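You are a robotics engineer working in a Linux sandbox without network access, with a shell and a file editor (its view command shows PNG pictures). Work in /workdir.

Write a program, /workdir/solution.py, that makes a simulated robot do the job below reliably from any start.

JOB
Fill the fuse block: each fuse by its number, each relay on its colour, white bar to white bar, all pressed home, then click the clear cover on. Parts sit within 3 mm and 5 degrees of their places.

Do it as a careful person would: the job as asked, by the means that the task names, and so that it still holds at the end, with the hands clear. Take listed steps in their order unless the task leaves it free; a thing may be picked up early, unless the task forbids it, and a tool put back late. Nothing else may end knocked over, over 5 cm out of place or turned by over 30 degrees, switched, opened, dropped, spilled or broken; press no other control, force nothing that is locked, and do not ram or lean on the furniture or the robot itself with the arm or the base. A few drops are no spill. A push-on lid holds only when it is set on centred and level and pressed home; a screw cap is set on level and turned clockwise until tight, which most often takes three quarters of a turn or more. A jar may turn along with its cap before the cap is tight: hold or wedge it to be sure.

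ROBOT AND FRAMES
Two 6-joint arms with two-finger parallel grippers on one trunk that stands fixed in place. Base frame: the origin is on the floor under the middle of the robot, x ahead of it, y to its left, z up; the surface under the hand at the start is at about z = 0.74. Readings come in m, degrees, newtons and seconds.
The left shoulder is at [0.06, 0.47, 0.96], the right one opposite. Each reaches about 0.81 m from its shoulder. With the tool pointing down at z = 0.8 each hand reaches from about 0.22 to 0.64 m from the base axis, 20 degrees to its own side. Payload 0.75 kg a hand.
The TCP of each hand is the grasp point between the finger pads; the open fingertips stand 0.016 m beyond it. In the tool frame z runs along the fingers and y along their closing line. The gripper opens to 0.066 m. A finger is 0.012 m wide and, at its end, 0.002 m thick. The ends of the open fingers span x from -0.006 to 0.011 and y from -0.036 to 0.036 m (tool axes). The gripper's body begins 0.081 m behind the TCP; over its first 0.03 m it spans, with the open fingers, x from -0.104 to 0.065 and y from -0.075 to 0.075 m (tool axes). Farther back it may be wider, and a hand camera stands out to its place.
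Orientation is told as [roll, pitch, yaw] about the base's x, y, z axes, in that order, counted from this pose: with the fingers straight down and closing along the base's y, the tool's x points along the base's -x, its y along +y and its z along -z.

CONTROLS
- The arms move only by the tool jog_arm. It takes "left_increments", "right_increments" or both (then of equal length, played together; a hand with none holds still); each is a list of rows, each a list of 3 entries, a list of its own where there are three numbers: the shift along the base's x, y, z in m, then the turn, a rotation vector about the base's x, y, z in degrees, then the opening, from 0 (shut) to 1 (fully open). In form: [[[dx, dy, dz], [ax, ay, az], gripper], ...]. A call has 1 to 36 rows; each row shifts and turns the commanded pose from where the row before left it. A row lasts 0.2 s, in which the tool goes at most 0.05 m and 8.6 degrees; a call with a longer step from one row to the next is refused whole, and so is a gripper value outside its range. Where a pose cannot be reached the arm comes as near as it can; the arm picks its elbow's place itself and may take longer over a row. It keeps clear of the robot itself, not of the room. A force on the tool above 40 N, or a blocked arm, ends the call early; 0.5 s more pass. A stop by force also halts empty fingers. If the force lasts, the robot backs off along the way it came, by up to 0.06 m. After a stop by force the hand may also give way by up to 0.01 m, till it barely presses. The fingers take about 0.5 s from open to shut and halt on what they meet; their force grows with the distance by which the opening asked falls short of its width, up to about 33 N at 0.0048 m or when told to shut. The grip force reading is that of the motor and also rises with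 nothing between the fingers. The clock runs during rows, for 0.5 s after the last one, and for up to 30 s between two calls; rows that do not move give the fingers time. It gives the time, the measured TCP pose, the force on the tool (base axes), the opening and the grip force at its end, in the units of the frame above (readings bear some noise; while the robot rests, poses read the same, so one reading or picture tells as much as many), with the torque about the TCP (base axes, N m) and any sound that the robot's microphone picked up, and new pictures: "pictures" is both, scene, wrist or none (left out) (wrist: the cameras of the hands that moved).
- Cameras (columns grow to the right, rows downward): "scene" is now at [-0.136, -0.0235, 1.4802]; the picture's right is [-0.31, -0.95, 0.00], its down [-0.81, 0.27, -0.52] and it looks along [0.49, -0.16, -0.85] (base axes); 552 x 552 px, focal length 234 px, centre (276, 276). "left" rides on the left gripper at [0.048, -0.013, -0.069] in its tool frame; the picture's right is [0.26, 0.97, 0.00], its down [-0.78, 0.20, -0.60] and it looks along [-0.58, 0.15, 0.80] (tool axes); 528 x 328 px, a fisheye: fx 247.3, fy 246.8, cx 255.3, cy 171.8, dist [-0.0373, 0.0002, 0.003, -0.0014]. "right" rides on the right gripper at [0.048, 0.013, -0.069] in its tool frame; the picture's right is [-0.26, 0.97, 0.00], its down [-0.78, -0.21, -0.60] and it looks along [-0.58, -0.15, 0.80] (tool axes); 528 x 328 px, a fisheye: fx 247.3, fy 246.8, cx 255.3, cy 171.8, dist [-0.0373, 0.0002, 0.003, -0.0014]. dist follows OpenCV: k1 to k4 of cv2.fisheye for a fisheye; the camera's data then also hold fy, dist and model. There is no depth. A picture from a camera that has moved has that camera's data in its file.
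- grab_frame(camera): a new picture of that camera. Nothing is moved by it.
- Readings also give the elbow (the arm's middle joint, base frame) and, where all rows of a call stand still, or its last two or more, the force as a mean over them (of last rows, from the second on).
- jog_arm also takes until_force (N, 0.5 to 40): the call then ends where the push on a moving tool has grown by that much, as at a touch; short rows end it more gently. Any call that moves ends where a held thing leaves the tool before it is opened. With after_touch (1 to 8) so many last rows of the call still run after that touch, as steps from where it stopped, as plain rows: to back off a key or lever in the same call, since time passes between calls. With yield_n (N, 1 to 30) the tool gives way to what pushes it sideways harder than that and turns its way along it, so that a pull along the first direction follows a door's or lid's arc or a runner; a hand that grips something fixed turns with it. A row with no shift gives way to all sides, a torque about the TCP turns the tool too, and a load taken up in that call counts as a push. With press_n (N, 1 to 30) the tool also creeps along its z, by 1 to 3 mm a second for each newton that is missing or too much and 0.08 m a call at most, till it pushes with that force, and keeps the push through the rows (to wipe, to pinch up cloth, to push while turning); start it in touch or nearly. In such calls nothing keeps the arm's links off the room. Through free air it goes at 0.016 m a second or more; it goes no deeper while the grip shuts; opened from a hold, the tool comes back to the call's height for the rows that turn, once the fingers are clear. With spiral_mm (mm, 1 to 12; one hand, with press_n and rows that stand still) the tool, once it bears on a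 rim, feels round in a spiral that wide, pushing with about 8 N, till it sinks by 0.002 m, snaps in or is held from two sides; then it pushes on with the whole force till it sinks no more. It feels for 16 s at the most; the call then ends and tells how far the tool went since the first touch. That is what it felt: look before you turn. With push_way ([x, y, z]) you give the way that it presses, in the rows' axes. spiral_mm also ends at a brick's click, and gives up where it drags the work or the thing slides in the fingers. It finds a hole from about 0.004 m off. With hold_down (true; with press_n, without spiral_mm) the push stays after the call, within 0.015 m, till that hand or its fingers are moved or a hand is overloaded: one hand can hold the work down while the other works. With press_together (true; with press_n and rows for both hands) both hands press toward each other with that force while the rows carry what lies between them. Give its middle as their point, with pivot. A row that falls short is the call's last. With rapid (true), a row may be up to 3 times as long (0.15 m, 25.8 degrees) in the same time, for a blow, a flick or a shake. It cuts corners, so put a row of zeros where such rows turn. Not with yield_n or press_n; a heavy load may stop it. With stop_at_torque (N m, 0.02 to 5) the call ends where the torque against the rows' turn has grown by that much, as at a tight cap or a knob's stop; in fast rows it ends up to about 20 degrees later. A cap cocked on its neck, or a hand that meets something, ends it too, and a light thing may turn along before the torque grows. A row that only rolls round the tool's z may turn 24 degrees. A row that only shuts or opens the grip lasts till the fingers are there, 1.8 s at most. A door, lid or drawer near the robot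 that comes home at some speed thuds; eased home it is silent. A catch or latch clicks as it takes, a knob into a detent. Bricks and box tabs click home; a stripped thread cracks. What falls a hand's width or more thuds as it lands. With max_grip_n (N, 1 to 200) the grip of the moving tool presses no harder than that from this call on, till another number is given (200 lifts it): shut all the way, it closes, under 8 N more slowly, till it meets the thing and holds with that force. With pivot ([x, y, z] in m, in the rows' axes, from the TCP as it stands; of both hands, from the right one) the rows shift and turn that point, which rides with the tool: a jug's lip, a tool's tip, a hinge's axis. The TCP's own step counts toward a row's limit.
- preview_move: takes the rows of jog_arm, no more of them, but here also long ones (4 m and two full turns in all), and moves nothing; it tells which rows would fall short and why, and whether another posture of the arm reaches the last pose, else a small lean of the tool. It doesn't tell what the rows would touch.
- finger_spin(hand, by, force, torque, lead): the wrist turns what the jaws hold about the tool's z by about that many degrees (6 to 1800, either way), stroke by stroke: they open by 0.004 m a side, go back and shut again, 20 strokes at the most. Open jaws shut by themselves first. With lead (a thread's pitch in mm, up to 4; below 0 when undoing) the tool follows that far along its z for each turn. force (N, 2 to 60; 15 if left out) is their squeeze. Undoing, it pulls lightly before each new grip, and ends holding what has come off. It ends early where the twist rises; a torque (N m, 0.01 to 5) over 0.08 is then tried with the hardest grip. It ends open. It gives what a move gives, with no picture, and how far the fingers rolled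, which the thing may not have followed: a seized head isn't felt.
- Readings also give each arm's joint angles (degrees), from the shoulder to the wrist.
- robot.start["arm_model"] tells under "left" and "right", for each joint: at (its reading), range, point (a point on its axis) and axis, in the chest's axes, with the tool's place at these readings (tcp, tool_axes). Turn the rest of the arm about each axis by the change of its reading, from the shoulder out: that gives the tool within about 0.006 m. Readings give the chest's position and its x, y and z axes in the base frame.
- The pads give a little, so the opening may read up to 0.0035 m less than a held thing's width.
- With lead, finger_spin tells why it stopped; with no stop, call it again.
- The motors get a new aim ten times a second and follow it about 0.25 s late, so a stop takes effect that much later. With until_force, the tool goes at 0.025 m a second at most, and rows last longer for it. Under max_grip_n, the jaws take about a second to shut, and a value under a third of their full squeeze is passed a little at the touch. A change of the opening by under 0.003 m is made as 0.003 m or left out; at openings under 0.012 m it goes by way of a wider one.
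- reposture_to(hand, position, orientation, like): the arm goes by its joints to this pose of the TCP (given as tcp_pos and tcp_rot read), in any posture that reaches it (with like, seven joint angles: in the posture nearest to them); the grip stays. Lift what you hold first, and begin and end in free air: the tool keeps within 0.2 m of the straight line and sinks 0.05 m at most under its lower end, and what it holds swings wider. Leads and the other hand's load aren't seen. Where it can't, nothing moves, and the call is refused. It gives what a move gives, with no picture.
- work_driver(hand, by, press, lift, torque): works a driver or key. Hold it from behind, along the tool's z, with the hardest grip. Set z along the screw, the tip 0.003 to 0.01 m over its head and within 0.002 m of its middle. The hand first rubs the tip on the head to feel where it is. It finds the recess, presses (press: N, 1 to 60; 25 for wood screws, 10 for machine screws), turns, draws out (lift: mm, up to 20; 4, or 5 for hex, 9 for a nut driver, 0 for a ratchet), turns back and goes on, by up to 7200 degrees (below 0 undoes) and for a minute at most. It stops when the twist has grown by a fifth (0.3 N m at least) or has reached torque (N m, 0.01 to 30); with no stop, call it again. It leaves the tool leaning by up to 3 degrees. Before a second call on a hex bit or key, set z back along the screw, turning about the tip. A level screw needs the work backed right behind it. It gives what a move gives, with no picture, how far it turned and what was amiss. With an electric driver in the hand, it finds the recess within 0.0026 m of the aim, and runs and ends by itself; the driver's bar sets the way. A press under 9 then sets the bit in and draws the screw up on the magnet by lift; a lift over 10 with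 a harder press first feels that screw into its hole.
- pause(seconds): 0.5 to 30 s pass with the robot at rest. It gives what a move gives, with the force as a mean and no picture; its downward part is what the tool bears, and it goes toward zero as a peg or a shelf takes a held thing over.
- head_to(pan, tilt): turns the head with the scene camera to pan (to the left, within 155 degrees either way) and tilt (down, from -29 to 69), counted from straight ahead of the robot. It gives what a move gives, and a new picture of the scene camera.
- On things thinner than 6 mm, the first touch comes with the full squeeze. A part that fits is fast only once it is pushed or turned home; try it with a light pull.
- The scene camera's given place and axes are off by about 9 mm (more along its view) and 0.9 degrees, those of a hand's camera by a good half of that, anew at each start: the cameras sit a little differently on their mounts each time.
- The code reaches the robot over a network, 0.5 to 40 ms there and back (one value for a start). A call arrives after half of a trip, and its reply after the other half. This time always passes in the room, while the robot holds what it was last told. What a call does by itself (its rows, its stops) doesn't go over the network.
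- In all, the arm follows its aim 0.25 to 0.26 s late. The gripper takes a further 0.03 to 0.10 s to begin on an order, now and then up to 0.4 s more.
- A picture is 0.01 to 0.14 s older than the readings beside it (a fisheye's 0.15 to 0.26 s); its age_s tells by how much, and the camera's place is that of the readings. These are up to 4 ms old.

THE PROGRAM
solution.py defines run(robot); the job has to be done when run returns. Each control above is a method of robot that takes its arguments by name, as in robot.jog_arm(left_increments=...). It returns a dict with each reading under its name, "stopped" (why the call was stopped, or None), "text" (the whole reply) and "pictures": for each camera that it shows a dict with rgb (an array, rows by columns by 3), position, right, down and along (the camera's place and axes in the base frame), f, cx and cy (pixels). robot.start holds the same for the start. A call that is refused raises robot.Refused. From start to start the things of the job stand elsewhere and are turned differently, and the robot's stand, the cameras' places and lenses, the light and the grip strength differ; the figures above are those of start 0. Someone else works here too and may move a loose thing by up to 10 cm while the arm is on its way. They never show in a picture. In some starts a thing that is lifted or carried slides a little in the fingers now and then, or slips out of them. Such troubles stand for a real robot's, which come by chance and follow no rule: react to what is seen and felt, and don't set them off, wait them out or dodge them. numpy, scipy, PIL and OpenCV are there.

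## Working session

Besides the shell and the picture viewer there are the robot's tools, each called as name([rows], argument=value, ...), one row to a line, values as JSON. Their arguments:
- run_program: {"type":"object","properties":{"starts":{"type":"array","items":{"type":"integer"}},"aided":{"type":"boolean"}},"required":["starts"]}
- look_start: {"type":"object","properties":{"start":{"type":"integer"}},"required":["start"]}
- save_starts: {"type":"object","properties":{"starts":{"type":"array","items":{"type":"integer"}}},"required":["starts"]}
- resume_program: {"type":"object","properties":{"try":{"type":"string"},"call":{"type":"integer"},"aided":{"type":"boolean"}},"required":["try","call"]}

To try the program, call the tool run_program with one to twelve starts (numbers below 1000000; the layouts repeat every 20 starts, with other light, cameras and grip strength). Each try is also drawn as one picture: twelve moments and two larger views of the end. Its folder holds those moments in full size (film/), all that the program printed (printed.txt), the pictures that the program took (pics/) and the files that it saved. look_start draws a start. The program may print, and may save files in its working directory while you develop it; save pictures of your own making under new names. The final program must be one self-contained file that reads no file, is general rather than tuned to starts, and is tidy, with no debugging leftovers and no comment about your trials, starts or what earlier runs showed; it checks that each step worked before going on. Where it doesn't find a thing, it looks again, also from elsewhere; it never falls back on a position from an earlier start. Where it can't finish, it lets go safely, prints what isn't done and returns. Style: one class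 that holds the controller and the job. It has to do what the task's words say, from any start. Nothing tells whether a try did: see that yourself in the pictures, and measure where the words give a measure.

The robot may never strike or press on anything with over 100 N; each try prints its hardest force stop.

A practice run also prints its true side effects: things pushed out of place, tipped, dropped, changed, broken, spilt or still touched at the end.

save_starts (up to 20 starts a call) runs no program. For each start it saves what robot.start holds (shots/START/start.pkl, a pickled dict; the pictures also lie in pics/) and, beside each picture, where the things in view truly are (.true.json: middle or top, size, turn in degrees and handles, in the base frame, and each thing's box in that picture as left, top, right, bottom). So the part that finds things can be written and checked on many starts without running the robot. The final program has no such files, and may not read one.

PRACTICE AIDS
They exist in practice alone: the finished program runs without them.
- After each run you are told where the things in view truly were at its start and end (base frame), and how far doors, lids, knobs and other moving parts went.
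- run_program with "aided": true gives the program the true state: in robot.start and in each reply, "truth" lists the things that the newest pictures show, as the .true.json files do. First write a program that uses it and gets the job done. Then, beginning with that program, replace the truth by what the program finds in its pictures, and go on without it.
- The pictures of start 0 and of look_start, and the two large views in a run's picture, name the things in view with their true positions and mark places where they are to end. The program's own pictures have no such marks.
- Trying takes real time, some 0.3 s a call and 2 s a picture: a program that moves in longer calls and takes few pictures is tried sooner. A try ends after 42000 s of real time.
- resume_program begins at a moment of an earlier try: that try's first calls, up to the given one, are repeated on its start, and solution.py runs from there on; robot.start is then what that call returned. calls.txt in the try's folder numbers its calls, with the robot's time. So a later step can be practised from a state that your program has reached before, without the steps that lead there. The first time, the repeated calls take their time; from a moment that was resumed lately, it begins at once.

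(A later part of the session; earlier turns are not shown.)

```bash
cd /workdir && cat src/3_vision.py
```

```text
# ------------------------------------------------------------------------------------------------------------ pictures

def make_view(picture, hand=None, width=None):
    eye = pose(squared_up(np.array([picture[k] for k in ('right', 'down', 'along')], float).T), picture['position'])
    rgb = np.ascontiguousarray(picture['rgb'])
    view = Record(hand=hand, rgb=rgb, eye=eye, maps={}, clear=np.ones(rgb.shape[:2], np.uint8),
                  focal=np.array([picture['f'], picture.get('fy', picture['f'])]),
                  centre=np.array([picture['cx'], picture['cy']]),
                  dist=picture['dist'] if picture.get('model') == 'fisheye' else None)
    if hand:
        view.q, view.width = joints(hand, eye @ inverse(camera_mount(hand))), width
        mask_fingers(view, camera_mount(hand))
    return view


def project(view, P):
    """The pixels of points given in the camera's frame."""
    radius = length(P[..., :2]) + 1e-12
    off_axis = np.minimum(np.arctan2(radius, P[..., 2]), 1.5)
    bent = np.tan(off_axis) if view.dist is None else off_axis * np.polyval([*view.dist[::-1], 1], off_axis ** 2)
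    return (P[..., :2] * (bent / radius)[..., None] * view.focal + view.centre).astype(np.float32)


def sight(view, points):
    return project(view, carry(inverse(view.eye), points))


def sample(image, pixels):
    flat = pixels.reshape(-1, 2).astype(np.float32)
    rows = np.concatenate([flat, np.zeros((-len(flat) % 256, 2), np.float32)]).reshape(-1, 256, 2)
    out = cv2.remap(image, rows, None, cv2.INTER_LINEAR).reshape(-1, *image.shape[2:])
    return out[:len(flat)].reshape(*pixels.shape[:-1], *image.shape[2:])


def mask_fingers(view, mount):
    """Marks as clear what lies within the lens' circle and beside the fingers."""
    view.clear[:] = 0
    cv2.circle(view.clear[2:-2], (int(view.centre[0]), int(view.centre[1])), 252, 1, -1)
    for depths in ((0, 20), (20, 40), (40, 60), (60, 85)):
        for side, points in zip((-1, 1), finger_points(view.width, depths)):
            if depths[0] >= 40:
                points = np.vstack([points, points + [.012, side * .008, 0]])
            hull = cv2.convexHull(np.round(project(view, carry(inverse(mount), points))).astype(np.int32))
            cv2.fillConvexPoly(view.clear, hull, 0)
            cv2.polylines(view.clear, [hull], True, 0, 7)


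def colour_cell(rgb):
    top = rgb.max(-1) + 12
    first, second = (((rgb[..., k] - rgb[..., k + 1]) / top * 63 + 64).astype(np.int32) for k in (0, 1))
    return (np.log(top / 12) * 5).astype(np.int32) * 128 ** 2 + first * 128 + second


def colour_density(rgb):
    """How a paint spreads over the colour cells under shade, gloss and grain."""
    shade, gloss = np.meshgrid(np.arange(-1.7, .55, .02), np.arange(0, 1, .02))
    weight = (np.exp(-(shade / .4) ** 2) + .25 * np.exp(-(shade / 1.3) ** 2)) * (np.exp(-gloss / .22) + .02)
    lit = np.maximum(np.add(rgb, 4) * np.exp(shade[..., None] * [.88, 1, 1.1]) - 4, 0)
    white = (gloss * np.exp(np.minimum(shade, 0)))[..., None] * [200, 196, 186]
    cells = colour_cell(np.minimum((lit ** 2.2 + white ** 2.2) ** (1 / 2.2), 255))
    layers = np.bincount(cells.ravel(), weight.ravel() / weight.sum(), 16 * 128 ** 2).astype(np.float32)
    return np.array([cv2.GaussianBlur(layer, (0, 0), blur) + .2 * cv2.GaussianBlur(layer, (0, 0), 2.5 * blur)
                     for layer, blur in zip(layers.reshape(16, 128, 128), 1.2 + 9 * np.exp(-np.arange(.5, 16) / 5))])


def colour_tables():
    paints = {name: np.mean([colour_density(c) for c in tones], 0) for name, tones in PAINT.items()}
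    paints['brown'] *= .6
    ground = sum(colour_density(c) * GROUND.count(c) for c in set(GROUND)) / len(GROUND)
    rest = ground + .1 * sum(paints.values()) + 3e-6
    return {name: (255 * d / (.9 * d + rest)).astype(np.uint8).ravel() for name, d in paints.items()}


COLOUR_TABLES = colour_tables()


def likeness(view, colour, pixels):
    """How likely the pixels are to show this paint, from 0 to 1."""
    if not view.maps:
        cells = colour_cell(cv2.GaussianBlur(view.rgb.astype(np.float32), (0, 0), .7))
        view.maps = {name: table[cells] for name, table in COLOUR_TABLES.items()}
    return sample(view.maps[colour], pixels) / np.float32(255)


def slopes(view, lines, span):
    """The change of colour over a span of samples along each line, against the line's brightness."""
    rgb = sample(view.rgb, lines).astype(np.float32)
    return length(rgb[..., span:, :] - rgb[..., :-span, :]) / (rgb.max((-1, -2))[..., None] + 25)


def across(view, R, p, edges, offsets, screens=()):
    """Lines of pixels across the edges of a body at several poses (R, p), running outward.

    With them go the number of faces that show at each edge, whether the line is in sight, and how far a small twist
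    of the body moves the edge along its line.
    """
    ray = edges.at - (view.eye[:3, 3] - p)[:, None] @ R
    faces = ((ray * edges.first).sum(-1) < 0).astype(int) + ((ray * edges.second).sum(-1) < 0)
    out = unit(np.cross(edges.along, ray))
    out *= np.where((out * (edges.first + edges.second)).sum(-1, keepdims=True) < 0, -1, 1)
    pixel, back = length(ray)[..., None] / view.focal[0], R.transpose(0, 2, 1)
    points = edges.at @ back + p[:, None]
    middle = sight(view, points)
    lines = middle[:, :, None] + (sight(view, points + out * pixel @ back) - middle)[:, :, None] * offsets[:, None]
    seen = sample(view.clear, lines) * ~hidden(points, view.eye[:3, 3], screens)[..., None]
    return Record(pixels=lines, faces=faces, seen=seen, ray=ray,
                  moves=np.concatenate([out, np.cross(edges.at, out)], -1) / pixel)


def peak_of(strength, offsets, reach):
    """The height and the place of the highest peak on each line, near ones preferred."""
    best = (strength * (1 - .4 * (offsets / reach) ** 2)).argmax(-1)[..., None]
    top = np.take_along_axis(strength, best, -1)
    near = np.maximum(strength - .45 * top, 0) * (np.abs(offsets - offsets[best]) < 2.1)
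    return top[..., 0], (near * offsets).sum(-1) / (near.sum(-1) + 1e-9)


def trace(view, T, edges, reach, screens, by_hue):
    """Finds edges of known colours near their places: their moves and offsets, and how many were in sight."""
    offsets = np.arange(-reach - 1.5, reach + 1.51, .5)
    lines = across(view, T[None, :3, :3], T[None, :3, 3], edges, offsets, screens)
    use = ((lines.faces[0] == 1) | (edges.first == edges.second).all(1)) & (lines.seen[0, :, len(offsets) // 2] > 0)
    if not use.any():
        return np.zeros((0, 6)), np.zeros(0), 0
    pixels, seen, step = lines.pixels[0, use], lines.seen[0, use], edges.step[use]
    aside = unit(pixels[:, -1:] - pixels[:, :1])[..., ::-1] * [1, -1]
    level = np.log(sum(sample(view.rgb, pixels + k * aside) / 3 for k in (-1, 0, 1)) + 15)
    change = level[:, :-4] - level[:, 4:]
    if by_hue:
        change -= change.mean(-1, keepdims=True)
    agreed = (change * unit(step)[:, None]).sum(-1)
    strength = (agreed - .7 * length(change - agreed[..., None] * unit(step)[:, None])) * seen[:, :-4] * seen[:, 4:]
    top, offset = peak_of(strength, offsets[2:-2], reach)
    found = (top > .16 * length(step)) & (np.abs(offset) < reach)
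    return lines.moves[0, use][found], offset[found], use.sum()


def flatten(view, frame, half, cell):
    """The picture as it falls on a square in the plane of a frame, indexed by x and y, and where it is clear."""
    steps = np.arange(-round(half / cell), round(half / cell) + 1) * cell
    points = carry(frame, lattice(steps, steps, [0])[:, :, 0])
    pixels = sight(view, points)
    smooth = cv2.GaussianBlur(view.rgb.astype(np.float32), (0, 0), .8)
    clear = sample(view.clear, pixels) * ~hidden(points, view.eye[:3, 3], [BASE_PLATE])
    return sample(smooth, pixels), clear.astype(np.float32)


def stencil(half, cell, rectangles, ground=0.):
    """A square picture, indexed by x and y, of rectangles (x, y, width, height in millimetres, value)."""
    count = 2 * round(half / cell) + 1
    fine = (np.arange(4 * count) + .5 - 2 * count) / 4 * cell / MM
    image = np.full((4 * count, 4 * count, *np.shape(ground)), ground, np.float32)
    for x, y, width, height, value in rectangles:
        image[np.ix_(np.abs(fine - x) < width / 2, np.abs(fine - y) < height / 2)] = value
    return cv2.resize(image, (count, count), interpolation=cv2.INTER_AREA)


def scan(layers, template, cell, yaws):
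    """The planar pose at which a template matches best; layers gives the picture to match for each yaw."""
    best, middle = (-np.inf, None), len(template) // 2
    for yaw in yaws:
        turned = cv2.warpAffine(template, cv2.getRotationMatrix2D((middle, middle), yaw, 1), template.shape[:2])
        match = sum(cv2.filter2D(np.ascontiguousarray(layer), -1, np.ascontiguousarray(kernel),
                                 borderType=cv2.BORDER_CONSTANT)
                    for layer, kernel in zip(np.atleast_3d(layers(yaw)).transpose(2, 0, 1),
                                             np.atleast_3d(turned).transpose(2, 0, 1)))
        if match.max() > best[0]:
            at = np.array(np.unravel_index(match.argmax(), match.shape)) - len(match) // 2
            best = match.max(), pose(spin(Z * yaw * DEG), [*at * cell, 0])
    return best[1]


def scan_board(views, guess, yaws):
    cell, total, count = 4 * MM, 0, .5
    for view in views:
        rgb, clear = flatten(view, guess, .56, cell)
        total = total + clear * np.clip((.45 - np.log((rgb[..., 0] + 6) / (rgb[..., 2] + 6))) / .4, -1, 1)
        count = count + clear
    racks = [(*rack.pose[:2, 3] / MM, *rack.half[:2] * 2 / MM, -1.5) for rack in RACKS]
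    template = stencil(.4, cell, [(0, 0, 740, 250, -1), (0, 0, 688, 198, 1), (110, 0, 440, 150, .4), *racks])
    return guess @ scan(lambda yaw: total / count, template, cell, yaws)


def scan_block(views, guess, half):
    def contrast(rgb):
        top = np.log(rgb.max(-1) + 15)
        layers = np.dstack([top, top - np.log(rgb.min(-1) + 15)])
        return np.clip(cv2.GaussianBlur(layers, (0, 0), .6) - cv2.GaussianBlur(layers, (0, 0), 3), -.25, .25)

    cell, flat = 2 * MM, [flatten(view, guess, half, 2 * MM) for view in views]
    layers = sum(contrast(rgb) * clear[..., None] for rgb, clear in flat) / (sum(c for _, c in flat)[..., None] + 1)
    pattern = block_pattern([(160, 110, 70)] * len(SOCKETS))
    template = contrast(stencil(.1, cell, [(*row[:4], row[5]) for row in pattern], BLOCK_GREY))
    rough = scan(lambda yaw: layers, template, cell, range(0, 360, 3))
    return guess @ rough


def scan_cover(views, guess, half):
    cell, total, count = 2 * MM, 0, 1
    for view in views:
        rgb, clear = flatten(view, guess, half, cell)
        dx, dy = (cv2.Sobel(np.log(rgb + 15), cv2.CV_32F, *order) for order in ((0, 1), (1, 0)))
        grain = ((dx + 1j * dy) ** 2).sum(-1)
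        clear = cv2.erode(clear, np.ones((3, 3)))
        total, count = total + clear * grain / (np.abs(grain) + .15), count + clear
    template = stencil(.11, cell, [(x, 0, 4, 85, 1) for x in (-93.5, 93.5)]
                       + [(0, y, 180, 4, -1) for y in (-45.5, 45.5)] + [(0, 0, 60, 30, -.25)])
    layers = total / count
    return guess @ scan(lambda yaw: (layers * np.exp(-2j * yaw * DEG)).real.astype(np.float32), template, cell,
                        range(0, 180, 2))


def read_colours(views, block):
    """The colour that each socket asks for, by the marks round it."""
    def tint(rgb):
        return unit(unit(rgb - np.mean(rgb, -1, keepdims=True)) * .15 + (rgb - np.mean(rgb, -1, keepdims=True))
                    / np.max(rgb, -1, keepdims=True) + .12)

    colours = []
    for kind, x, y in SOCKETS:
        points = carry(block, [np.array([a, b + t * h, 0]) * MM for a, b, _, h, _ in socket_marks(kind, x, y)
                               for t in (-.3, -.1, .1, .3)])
        seen = np.vstack([sample(v.rgb, sight(v, points))[sample(v.clear, sight(v, points)) > 0] for v in views]) + 1.
        if len(seen) < 8:
            raise RuntimeError('the colours on the block cannot be read')
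        seen = seen[seen.max(1) >= np.median(seen.max(1))]
        colours.append(max(MARKS[kind], key=lambda c: np.median(tint(seen) @ tint(np.array(MARKS[kind][c], float)))))
    return colours
```

```bash
cd /workdir && cat src/4_parts.py; cat trial.py; cat solution.py; cat lg.sh; cat sv.py; cat t_plan.py; cat dev.py
```

```text
# ------------------------------------------------------------------------------------------------------ fitting bodies

def stiffness(ups, sideways, upward, tilt, yaw):
    """How firmly bodies keep to their poses, from the upward way in each one's frame and spreads in mm and degrees."""
    up, out = ups[:, :, None] * ups[:, None], np.zeros((len(ups), 6, 6))
    out[:, :3, :3] = (np.eye(3) - up) / (sideways * MM) ** 2 + up / (upward * MM) ** 2
    out[:, 3:, 3:] = (np.eye(3) - up) / (tilt * DEG) ** 2 + up / (yaw * DEG) ** 2
    return out


def fit(views, R, p, firm, reaches, measure):
    """Moves each pose (R, p) till its edges lie where measure finds them in the views; gives poses and scores."""
    total = np.zeros((len(R), 6, 1))
    for reach in reaches:
        H, b, score, count = firm.copy(), -firm @ total, 0, 5
        for view in views:
            moves, offset, weight, merit, seen = measure(view, R, p, reach)
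            weighed = (moves * weight[..., None]).transpose(0, 2, 1)
            H, b = H + weighed @ moves, b + weighed @ offset[..., None]
            near = (.18 / length(p - view.eye[:3, 3])) ** 2
            score, count = score + near * merit.sum(1), count + near * seen.sum(1)
        step = np.linalg.solve(H, b)
        total += step
        R, p = R @ Rotation.from_rotvec(step[:, 3:, 0]).as_matrix(), p + (R @ step[:, :3])[..., 0]
    return R, p, score / count


def by_outline(part, screens):
    """A measure for fit: where the part's paint ends."""
    def measure(view, R, p, reach):
        lines = across(view, R, p, SHAPE[part.kind].outline, np.linspace(-.9, .9, 8) * reach, screens)
        paint, seen = likeness(view, part.colour, lines.pixels), (lines.faces == 1) * lines.seen.min(-1)
        if part.kind == 'relay':
            paint = np.maximum(paint, .6 * likeness(view, 'grey', lines.pixels) * (np.arange(8) < 5))
        filled = np.maximum.accumulate(paint[..., ::-1], -1).mean(-1) + np.minimum.accumulate(paint, -1).mean(-1)
        weight = np.clip(paint[..., :3].max(-1) - paint[..., 5:].min(-1), 0, 1) + .025 * reach
        merit = paint[..., :3].mean(-1) - paint[..., 5:].mean(-1)
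        return lines.moves, 1.25 * (filled - 1) * reach, seen * weight / 2, seen * merit, seen
    return measure


def by_edges(edges, colour, screens):
    """A measure for fit: where the picture changes most, favouring places that have the paint on their inner side."""
    def measure(view, R, p, reach):
        offsets = np.arange(-reach - 1.5, reach + 1.51, .5)
        lines = across(view, R, p, edges, offsets, screens)
        strength, seen = slopes(view, lines.pixels, 4), (lines.faces > 0) * lines.seen.min(-1)
        if colour:
            paint = likeness(view, colour, lines.pixels)
            inner, outer = paint[..., :-4], paint[..., 4:]
            strength *= .35 + .65 * np.where(lines.faces[..., None] == 1, np.clip(inner - outer + .4, 0, 1),
                                             np.maximum(inner, outer))
        top, offset = peak_of(strength, offsets[2:-2], reach + .5)
        weight = seen * np.minimum(top / .14, 1) / (1 + (offset / (.55 * reach)) ** 2) ** 2
        return lines.moves, offset, weight, weight, seen
    return measure


def pin_score(views, part, R, p, screens):
    """How well edges, and for a relay brass, show where the pins would be."""
    shape, score, count = SHAPE[part.kind], 0, 0
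    for view in views:
        lines = across(view, R, p, shape.pin_edges, np.linspace(-2, 2, 9), screens)
        seen = lines.seen[..., 4] * ~behind(shape.pin_edges.at, shape.pin_edges.at - lines.ray, shape.half + 1.5 * MM)
        near = (.18 / length(p - view.eye[:3, 3])) ** 2
        merit = np.minimum(slopes(view, lines.pixels, 3).max(-1) / .2, 1) - .5
        if part.kind == 'relay':
            merit += .7 * (likeness(view, 'brass', lines.pixels[:, :, :4]).max(-1) - .35)
        score, count = score + near * (seen * merit).mean(1), count + near
    return score / count


def bar_score(views, R, p, screens=()):
    """How much paler a relay's top is where its white bar would be than beside it."""
    strips, score, count = lattice(np.linspace(-9, 9, 7), [-10, -4.7, 11], [12.5])[:, :, 0] * MM, 0, 1
    for view in views:
        ray, points = view.eye[:3, 3] - p, strips @ R.transpose(0, 2, 1)[:, None] + p[:, None, None]
        pixels, facing = sight(view, points), np.clip(((unit(ray) * R[:, :, 2]).sum(1) - .35) * 4, 0, 1)
        seen = (sample(view.clear, pixels) * ~hidden(points, view.eye[:3, 3], screens)).mean((1, 2))
        pale, weight = np.log(sample(view.rgb, pixels).min(-1) + 10.), (.18 / length(ray)) ** 2 * facing * seen ** 4
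        step = np.percentile(pale[..., 0], 25, axis=1) - np.median(pale[..., 1:], 1).max(1)
        score, count = score + weight * (np.clip(step / .25, -.3, 1) - .25), count + weight
    return score / count


def spill(views, part, T):
    """How much the views agree that the paint goes on beside a part, as it does on a larger thing."""
    sides = np.array([side for side in (X, -X, Y, -Y, Z, -Z) if abs(T[2, :3] @ side) < .6])
    points = carry(T, sides * (SHAPE[part.kind].half + 8 * MM))
    paint = [np.where(sample(v.clear, sight(v, points)), likeness(v, part.colour, sight(v, points)), 1) for v in views]
    return np.min(paint, 0).max()


def best_views(views, point, most):
    """The nearest views that show a point well, from directions that differ."""
    around = point + CORNERS * 15 * MM
    gain = np.array([(sample(v.clear, sight(v, around)) * ~hidden(around, v.eye[:3, 3], [BASE_PLATE])).mean() ** 3
                     / length(point - v.eye[:3, 3]) ** 2 for v in views])
    ways, chosen = unit(np.array([v.eye[:3, 3] - point for v in views])), []
    while len(chosen) < most and gain.max() > 3:
        k = gain.argmax()
        chosen.append(views[k])
        gain *= 1 - .6 * np.clip(ways @ ways[k], 0, 1) ** 20
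        gain[k] = 0
    return chosen


def painted_spots(views, grid, colours):
    """For each colour, the points of a grid at which the views agree on a small patch of it, best first."""
    totals, count = {colour: 0 for colour in colours}, .2
    for view in views:
        pixels = sight(view, grid)
        weight = sample(view.clear, pixels) * ~hidden(grid, view.eye[:3, 3], [BASE_PLATE])
        weight = weight / (length(grid - view.eye[:3, 3]) / .2) ** 3
        count = count + weight
        for colour in colours:
            totals[colour] = totals[colour] + weight * likeness(view, colour, pixels)
    spots = {}
    for colour, total in totals.items():
        fill = (total / count) ** 2
        score = ndimage.gaussian_filter(fill, (1.2, 1.2, 0)) - ndimage.uniform_filter(fill, (15, 15, 1))
        best = score.max(2)
        peaks = np.argwhere((best == ndimage.maximum_filter(best, 7)) & (best > .06))
        spots[colour] = [grid[i, j, score[i, j].argmax()] for i, j in sorted(peaks, key=lambda ij: -best[tuple(ij)])]
    return spots


def sharpen(views, part, R, p, firm, screens):
    """Fits nearly right poses of a part to its edges; gives them with their scores."""
    R, p, sharp = fit(views, R, p, firm, (3, 2.5, 2, 1.5, 1.5), by_edges(SHAPE[part.kind].edges, part.colour, screens))
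    return R, p, .6 * sharp + .6 * fit(views, R, p, firm, (3.5,), by_outline(part, screens))[2]


def refit(views, part, T, axis, spreads, screens):
    """A part's pose near T and its score; the spreads are those of stiffness, with an axis in place of upward."""
    R = np.array([spin(axis * turn * spreads[3] * DEG) @ T[:3, :3] for turn in (0, 0, -2, 2)])
    p, firm, ray = np.tile(T[:3, 3], (4, 1)), stiffness(axis @ R, *spreads), (T[:3, 3] - views[0].eye[:3, 3]) @ R
    flat = firm + stiffness(unit(ray), 100, .2, .5, 100)
    reach = 3 * spreads[0] * MM * views[0].focal[0] / length(ray[0]) + 3
    R[1:], p[1:], _ = fit(views, R[1:], p[1:], flat[1:], np.geomspace(reach, 4, 5), by_outline(part, screens))
    R, p, score = sharpen(views, part, R, p, firm, screens)
    k = np.argmax(score + [.06, .04, 0, 0])
    return pose(R[k], p[k]), score[k]


def fit_part(views, part, point, board, solids):
    """The likeliest pose of a part near a point, with its score and its lead over other ways to point its pins."""
    shape, relay, floor = SHAPE[part.kind], part.kind == 'relay', moved(board, [TABLE, BOARD])
    near = [b for b in solids if gap(point, [b]) < .06] + [BASE_PLATE]
    outline = by_outline(part, near)

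    def sharpened(R, p, firm, bonus):
        R, p, score = sharpen(views, part, R, p, firm, near)
        return R, p, score + bonus

    found = []
    for x, y in RACK_PLACES[part.kind]:
        T = board @ shift([x * MM, y * MM, .0135 + shape.half[2]])
        if length(T[:3, 3] - point) < .02:
            found.append(sharpened(T[None, :3, :3], T[None, :3, 3], stiffness(Z[None], .5, .2, .2, 1), .1))
    level = [(0, 0)] if relay else [(0, 0), (0, 90), (90, 0)]
    leaning = [(45, 0), (0, 45)] if relay else [(0, 45), (0, -45), (45, 90), (-45, 90)]
    for tilts, spread, bonus in ((level, .3, .04), (level + leaning, 40, 0)):
        R = np.array([spin(Z * yaw * DEG) @ spin(X * a * DEG) @ spin(Y * b * DEG) for a, b in tilts
                      for yaw in (range(0, 90, 18 if bonus else 30) if relay else range(0, 180, 30))])
        R, p, score = fit(views, R, np.tile(point, (len(R), 1)), stiffness(R[:, 2], 20, 10, spread, 60), (12, 10, 8, 6, 5),
                          outline)
        R, p = (a[np.argsort(-score)[:3]] for a in (R, p))
        if relay:
            R = (R[:, None] @ [np.eye(3), spin(X * 90 * DEG), spin(Y * 90 * DEG)]).reshape(-1, 3, 3)
            p = p.repeat(3, 0)
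        firm = stiffness(R[:, 2], 10, 10, spread, 30)
        found.append(sharpened(*fit(views, R, p, firm, (5, 4, 3), outline)[:2], firm, bonus))
    R, p, score = map(np.concatenate, zip(*found))
    turns = [spin(Z * a * DEG) @ spin(X * b * DEG) for b in (0, 180) for a in range(0, 360, 90 if relay else 360)]
    R, p, score = (R[:, None] @ turns).reshape(-1, 3, 3), p.repeat(len(turns), 0), score.repeat(len(turns))
    body, pins = (e.at @ R.transpose(0, 2, 1) + p[:, None] for e in (shape.edges, shape.pin_edges))
    rest = np.minimum(gap(body, floor + near).min(1), gap(pins, floor).min(1))
    score = score - np.clip(30 * np.abs(rest) - .06, 0, .3) - .3 * (R[:, 2, 2] < -.8) * (gap(body, floor).min(1) > .008)
    score = score + .7 * pin_score(views, part, R, p, near) + (.35 * bar_score(views, R, p, near) if relay else 0)
    k = score.argmax()
    settle = rest[k] if np.abs(R[k, 2]).max() > np.cos(2 * DEG) and abs(rest[k]) < 3 * MM else 0
    T = pose(R[k], p[k] - settle * Z)
    lead = score[k] - score[R[:, :, 2] @ R[k, :, 2] < .7].max()
    return T, score[k] - (.4 * spill(views, part, T) if T[2, 2] < .99 else 0), lead


# -------------------------------------------------------------------------------------------------------------- grasps

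MOST_LEAN = 36 * DEG  # of the tool from upright, so that the gripper's body stays off the table


def grasp_list(kind):
    """Ways to take a part: the tool's pose in the part's frame, slanted about the closing line and rolled across it.

    A grasp from the top serves the right hand to insert the part; one from the side serves the left to hand it over.
    A fuse that lies hemmed in can also be pinched between its top and the end of a pin.
    """
    shape, out = SHAPE[kind], []
    lines = [(s * axis, -Z, np.zeros(3), 0) for axis in (X, Y) for s in (-1, 1)]
    if kind == 'fuse':
        lines += [(s * Z, X, np.array([0, y * MM, -shape.pin_length / 2]), 3) for s in (-1, 1) for _, y, _ in shape.pins]
    for closing, straight, middle, cost in lines:
        size = np.ptp(shape.points @ closing)
        for slant, roll, deep in lattice(range(-175, 181, 5), (0, -15, 15), (3, 0, -3, -6)).reshape(-1, 3):
            approach = spin(closing * slant * DEG) @ straight
            bite, skew = shape.half @ np.abs(approach) + deep * MM, size / 2 * abs(roll) * DEG
            if cost and (deep < 3 or abs(approach[0]) < .9) or bite - skew < 7 * MM or approach[2] == -1 and deep > 0:
                continue
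            tool = gripping(approach, closing, middle + approach * deep * MM)
            serves = 'right' if approach[2] == -1 else 'left' if tool[2, 0] > .9999 and size > .02 else None
            out.append(Record(tool=pose(spin(tool[:3, 0] * roll * DEG)) @ tool, size=size, serves=serves, roll=roll,
                              bite=bite + skew, cost=cost + abs(roll) / 5 + max(0, 13 - (bite - skew) / MM) / 2))
    return out


GRASPS = {kind: grasp_list(kind) for kind in SHAPE}
DIRECT_GRASPS = {(kind, hand): [g for g in GRASPS[kind] if g.serves == hand] for kind in SHAPE for hand in SIDE}


def between_pads(hold, points):
    """A thing's pose in the tool frame once the pads have squared and centred it."""
    axis = hold[:3, np.abs(hold[1, :3]).argmax()]
    axis = axis * np.sign(axis[1])
    T = pose(spin(unit(np.cross(axis, Y)) * angle(axis, Y)) @ hold[:3, :3], hold[:3, 3])
    return shift(-Y * (carry(T, points)[:, 1].min() + carry(T, points)[:, 1].max()) / 2) @ T


def topples(kind, hold):
    """For a part in the hand: each turn about its z that makes x a face to lie on, and how far it falls to lie so."""
    for turn in range(0, 360, 90 if kind == 'relay' else 180):
        R = spin(Z * turn * DEG)
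        fall = max(0, angle(hold[:3, :3] @ R[:, 0], Z) - MOST_LEAN)
        if fall < (27 if kind == 'relay' else 58) * DEG:
            yield pose(R), fall


"""Dev wrapper round the job: logs, pickles the state before each step, saves overlay crops."""
import sys,pickle,time,os,traceback
import job as J
from job import *
from dev import *
from t_fit import show
LOG=None
def log(*a):
    global LOG
    if LOG is None: LOG=open('log.txt','w')
    print(*a,file=LOG,flush=True)
def d6(A,B):
    v=untwist(inverse(A)@B); return '%s %s'%(np.round(v[:3]/MM,1),np.round(v[3:]/DEG,1))
class LogSpy(Spy):
    def __getattr__(s,name):
        def call(**kw):
            r=getattr(s._r,name)(**kw); s.n+=1; pickle.dump((name,kw,r),s.f); s.f.flush()
            if r.get('truth'): s.truth=r['truth']
            odd=[l for l in r.get('text','').split('\n') if l.strip() and not l.startswith(PLAIN) and 'picture' not in l[:40]]
            odd=[l for l in odd if 'heard: snap' not in l]
            if odd: log('   [%d]'%s.n,' | '.join(odd)[:260])
            return r
        return call
    truth=[]
_refit=J.refit
CUR=None
def refit(views,part,T,axis,spreads,screens):
    view=views[-1]; U,sc=_refit(views,part,T,axis,spreads,screens); n=CUR.robot.n; who=sys._getframe(1).f_code.co_name
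    log('   refit',n,who,'sc %.2f'%sc,d6(T,U),CUR.true_of(part,U))
    os.makedirs('crops',exist_ok=True); im=show(view,part.kind,U,200,.034); cv2.putText(im,'%d %s %.2f'%(n,who[:7],sc),(2,12),0,.45,(255,255,255)); cv2.imwrite('crops/%04d.png'%n,im)
    pickle.dump(([Record(**{**vars(v),'maps':{}}) for v in views],part,T,axis,spreads,screens),open('crops/%04d.pkl'%n,'wb'))
    return U,sc
J.refit=refit
class Trial(FuseBlockJob):
    def true_of(s,part,T):
        c=carry(T,[0,0,-SHAPE[part.kind].pin_length/2]); ts=[t for n,t in true_parts(s.robot.truth) if n==part.name]
        if not ts: return ''
        t=min(ts,key=lambda t:length(c-t['centre'])); return 'err %s tilt %.0f/%d'%(np.round((c-t['centre'])/MM,1),np.arccos(min(1,T[2,2]))/DEG,t['tilt'])
    def step(s):
        global CUR; CUR=s
        r=s.robot; s.robot=None; pickle.dump(s,open('st_%04d.pkl'%r.n,'wb')); s.robot=r
        try: super().step()
        except Exception as e: log('!!',r.n,repr(e)); raise
    def plan(s,part):
        from t_plan import describe
        g=super().plan(part); log('  plan',part.name,np.round(part.pose[:3,3]/MM),'sc %.2f lead %.2f'%(part.score,part.lead),s.true_of(part,part.pose),'NONE' if g is None else '%s %s c%.1f lean%.0f sz%.0f+%.0f roll%d bite%.0f'%(g.hand[0],'direct' if g.serves==g.hand else 'LAY',g.cost,angle(-(part.pose@g.tool)[:3,2],Z)/DEG,g.size*1000,(g.opening-g.size)*1000,g.roll,g.bite*1000)); return g
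    def take(s,hand,T,size,bite):
        try: super().take(hand,T,size,bite)
        finally: log('   take',s.robot.n,d6(T,s.tool(hand)),'w %.1f'%(s.width(hand)/MM),'F',s.force(hand))
    def follow_block(s,view):
        B=s.place['block']; e=view.eye; super().follow_block(view); log('   block',d6(inverse(e)@B,inverse(view.eye)@s.place['block']))
    def bear(s,hand,home,force,circle=0):
        r=super().bear(hand,home,force,circle); v=untwist(s.tool(hand)@s.held[hand].hold@inverse(home@s.held[hand].hold)); p=(s.tool(hand)@s.held[hand].hold)[:3,3]-(home@s.held[hand].hold)[:3,3]
        log('   bear',s.robot.n,force,circle or '',np.round(p/MM,1),np.round(v[3:]/DEG,1),'F',np.round(s.force(hand)),'CLICK' if r[1] else ''); return r
    def find_bar(s,hand):
        super().find_bar(hand); log('   bars',np.round(s.bars*100))
    def fit_cover(s,views,T,*a):
        U,sc=super().fit_cover(views,T,*a); t=[t for t in s.robot.truth if 'cover' in t['name']]; n=s.robot.n
        log('   cover',n,'sc %.2f'%sc,d6(T,U),'err %s yaw %.1f/%s'%(np.round((carry(U,[0,0,-.016])-t[0]['centre'])/MM,1),np.arctan2(U[1,0],U[0,0])/DEG,t[0]['yaw']) if t else '')
        os.makedirs('covers',exist_ok=True); pickle.dump(([Record(**{**vars(v),'maps':{}}) for v in views],T,U,a,s.solids()),open('covers/%04d.pkl'%n,'wb'))
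        return U,sc
def _wrap(name):
    def f(s,*a,**k):
        log('%s %d t=%.0f'%(name,s.robot.n,s.reply.get('time',0)),*[x.name if hasattr(x,'name') else x for x in a if hasattr(x,'name') or isinstance(x,str)])
        return getattr(FuseBlockJob,name)(s,*a,**k)
    setattr(Trial,name,f)
for n in ('survey','inspect','pick','lay','hand_over','insert','check_seats','close_cover'):
    if hasattr(FuseBlockJob,n): _wrap(n)
def go(robot,state=None):
    spy=LogSpy(robot)
    try:
        if state:
            s=pickle.load(open('/workdir/runs/'+state,'rb')); s.robot=spy; spy.n=int(state[-8:-4]); s.reply=robot.start; s.reposture0=True
            keep=s.reposture; n=[2]
            def skip(h,T):
                n[0]-=1
                if n[0]<0: keep(h,T)
            s.reposture=skip; Trial.__getstate__=lambda s:{k:v for k,v in vars(s).items() if k!='reposture'}
        else: s=Trial(spy)
        s.run(); print('end t=%.0f calls %d cpu %.0f'%(s.reply['time'],spy.n,time.process_time()))
    except Exception: print(traceback.format_exc()[-900:])
import sys; sys.path.insert(0,'/workdir')
import trial
def run(robot): trial.go(robot)
#!/bin/sh
# compact log: lg.sh RUN [from-line] [count]
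sed -e 's/the commanded pose now lies on the row.s line, as far along as the tool got//; s/the force on the tool changed by as much as was asked/touch/; s/the commanded pose is now the measured one//; s/  */ /g; s/\[ /[/g; s/ \]/]/g; s/check_hold/hold/' runs/$1/log.txt | tail -n +${2:-1} | head -${3:-60} | cut -c1-${4:-230}
from job import *
from dev import *
def survey(run):
    s=FuseBlockJob(Replay(run)); V=[]
    for h in SIDE: s.reposture(h,PARKED[h])
    # views straight from the log, up to the end of the first survey
    import glob,pickle,trial
    st=sorted(glob.glob(f'/workdir/runs/{run}/st_*.pkl'))[1]; s=pickle.load(open(st,'rb')); L=calls(run)[:int(st[-8:-4])+1]
    for k,(n,kw,r) in enumerate(L):
        for h in SIDE:
            if n=='jog_arm' and h in r.get('pictures',{}) and not (k+1<len(L) and L[k+1][1].get('pictures')):
                v=make_view(r['pictures'][h],h,r[h+'_grip_width']); s.update_eye(v); V.append(v)
    return s,V
import sys,pickle,time; sys.path.insert(0,'/workdir')

from job import *

np.set_printoptions(suppress=True,precision=1,linewidth=160)
def describe(s,p,g):
    if g is None: return 'NONE'
    T=p.pose@g.tool; out='%s %s c%.1f lean%.0f sz%.0f+%.0f roll%d bite%.0f'%(g.hand[0],'direct' if g.serves==g.hand else 'LAY',g.cost,angle(-T[:3,2],Z)/DEG,g.size*1000,(g.opening-g.size)*1000,g.roll,g.bite*1000)
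    if g.serves!=g.hand:
        hold=between_pads(inverse(g.tool),SHAPE[p.kind].points); c,L,flat=s.plan_laying(p,g.hand,hold,s.resting_places(p))
        out+=' -> %s fall %.0f'%(carry(inverse(s.place['board']),flat[:3,3])*1000,min(f for _,f in topples(p.kind,hold))/DEG)
    return out
if __name__=='__main__':
  for run in sys.argv[1:]:
    s=pickle.load(open(f'runs/{run}/state.pkl','rb')); s=s[0] if isinstance(s,tuple) else s
    for p in s.parts:
        p.failed=[]; p.decoys=[]
    for p in s.parts:
        if p.pose is None: print(p.name,'missing'); continue
        t0=time.time(); g=s.plan(p); dt=time.time()-t0
        print('%-12s'%p.name,p.pose[:3,3]*1000,'tilt %.0f'%(np.arccos(p.pose[2,2])/DEG),describe(s,p,g),'%.1fs'%dt)
        if g: p.seated=True
import pickle,numpy as np
np.set_printoptions(suppress=True,linewidth=170,precision=1)
PLAIN=('time','left_','right_','left joints','right joints','chest','head pan','stops so far')
class Spy:
    """Wraps the robot: logs every call and prints unusual lines of the reply."""
    def __init__(s,robot,quiet=False): s._r=robot; s.start=robot.start; s.Refused=robot.Refused; s.n=0; s.f=open('calls.pkl','wb'); s.quiet=quiet; pickle.dump(('start',{},robot.start),s.f)
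    def __getattr__(s,name):
        def call(**kw):
            r=getattr(s._r,name)(**kw); s.n+=1; pickle.dump((name,kw,r),s.f); s.f.flush()
            odd=[l for l in r.get('text','').split('\n') if l.strip() and not l.startswith(PLAIN) and 'picture' not in l[:40]]
            if odd and not s.quiet and name!='grab_frame': print('  [%d]'%s.n,' | '.join(odd)[:330])
            return r
        return call
def calls(run):
    f=open(f'/workdir/runs/{run}/calls.pkl','rb'); out=[]
    while True:
        try: out.append(pickle.load(f))
        except EOFError: return out
def true(reply,key):
    return [(t['centre'],t['yaw'],t['tilt']) for t in reply.get('truth',[]) if key in t['name']]
def calls_here():
    import os; return calls(os.path.basename(os.getcwd()))
NAME={'thirty':'green fuse','twenty':'yellow fuse','fifty':'red fuse','sixty':'blue fuse','forty':'orange fuse','blue':'blue relay','grey':'grey relay','green':'green relay','brown':'brown relay'}
def true_parts(TR): return [(NAME[t['name'].split()[0]],t) for t in TR if 'amp fuse' in t['name'] or 'cube relay' in t['name']]
def report(s,TR):
    import job as J
    b=[t for t in TR if t['name']=='fuse block'][0]; B=s.place['block']; d=J.carry(B,[0,-.007,-.017])-b['centre']
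    print('block err',d*1000,'yaw %.1f/%s'%(np.degrees(np.arctan2(B[1,0],B[0,0])),b['yaw']),*[s.offset[h]/J.DEG for h in J.SIDE])
    for p in s.parts:
        if p.pose is None: print(p.name,'MISSING'); continue
        c=J.carry(p.pose,[0,0,-J.SHAPE[p.kind].pin_length/2]); t=min((t for n,t in true_parts(TR) if n==p.name),key=lambda t:J.length(c-t['centre'])); e=(c-t['centre']-d)*1000; tilt=np.degrees(np.arccos(p.pose[2,2]))
        if J.length(e)>2.5 or abs(tilt-t['tilt'])>6 or p.score<.7 or p.lead<.05: print(' ',p.name,'sc %.2f lead %.2f'%(p.score,p.lead),e,'%.0f/%d'%(tilt,t['tilt']))
class Replay:
    """Plays logged replies back in order."""
    class Refused(Exception): pass
    def __init__(s,run,at=0): s.log=calls(run); s.start=s.log[at][2]; s.n=at; s.truth=[]
    def __getattr__(s,name):
        def call(**kw):
            s.n+=1; assert s.log[s.n][0]==name,(s.n,name,s.log[s.n][0]); r=s.log[s.n][2]; s.truth=r.get('truth') or s.truth; return r
        return call
```

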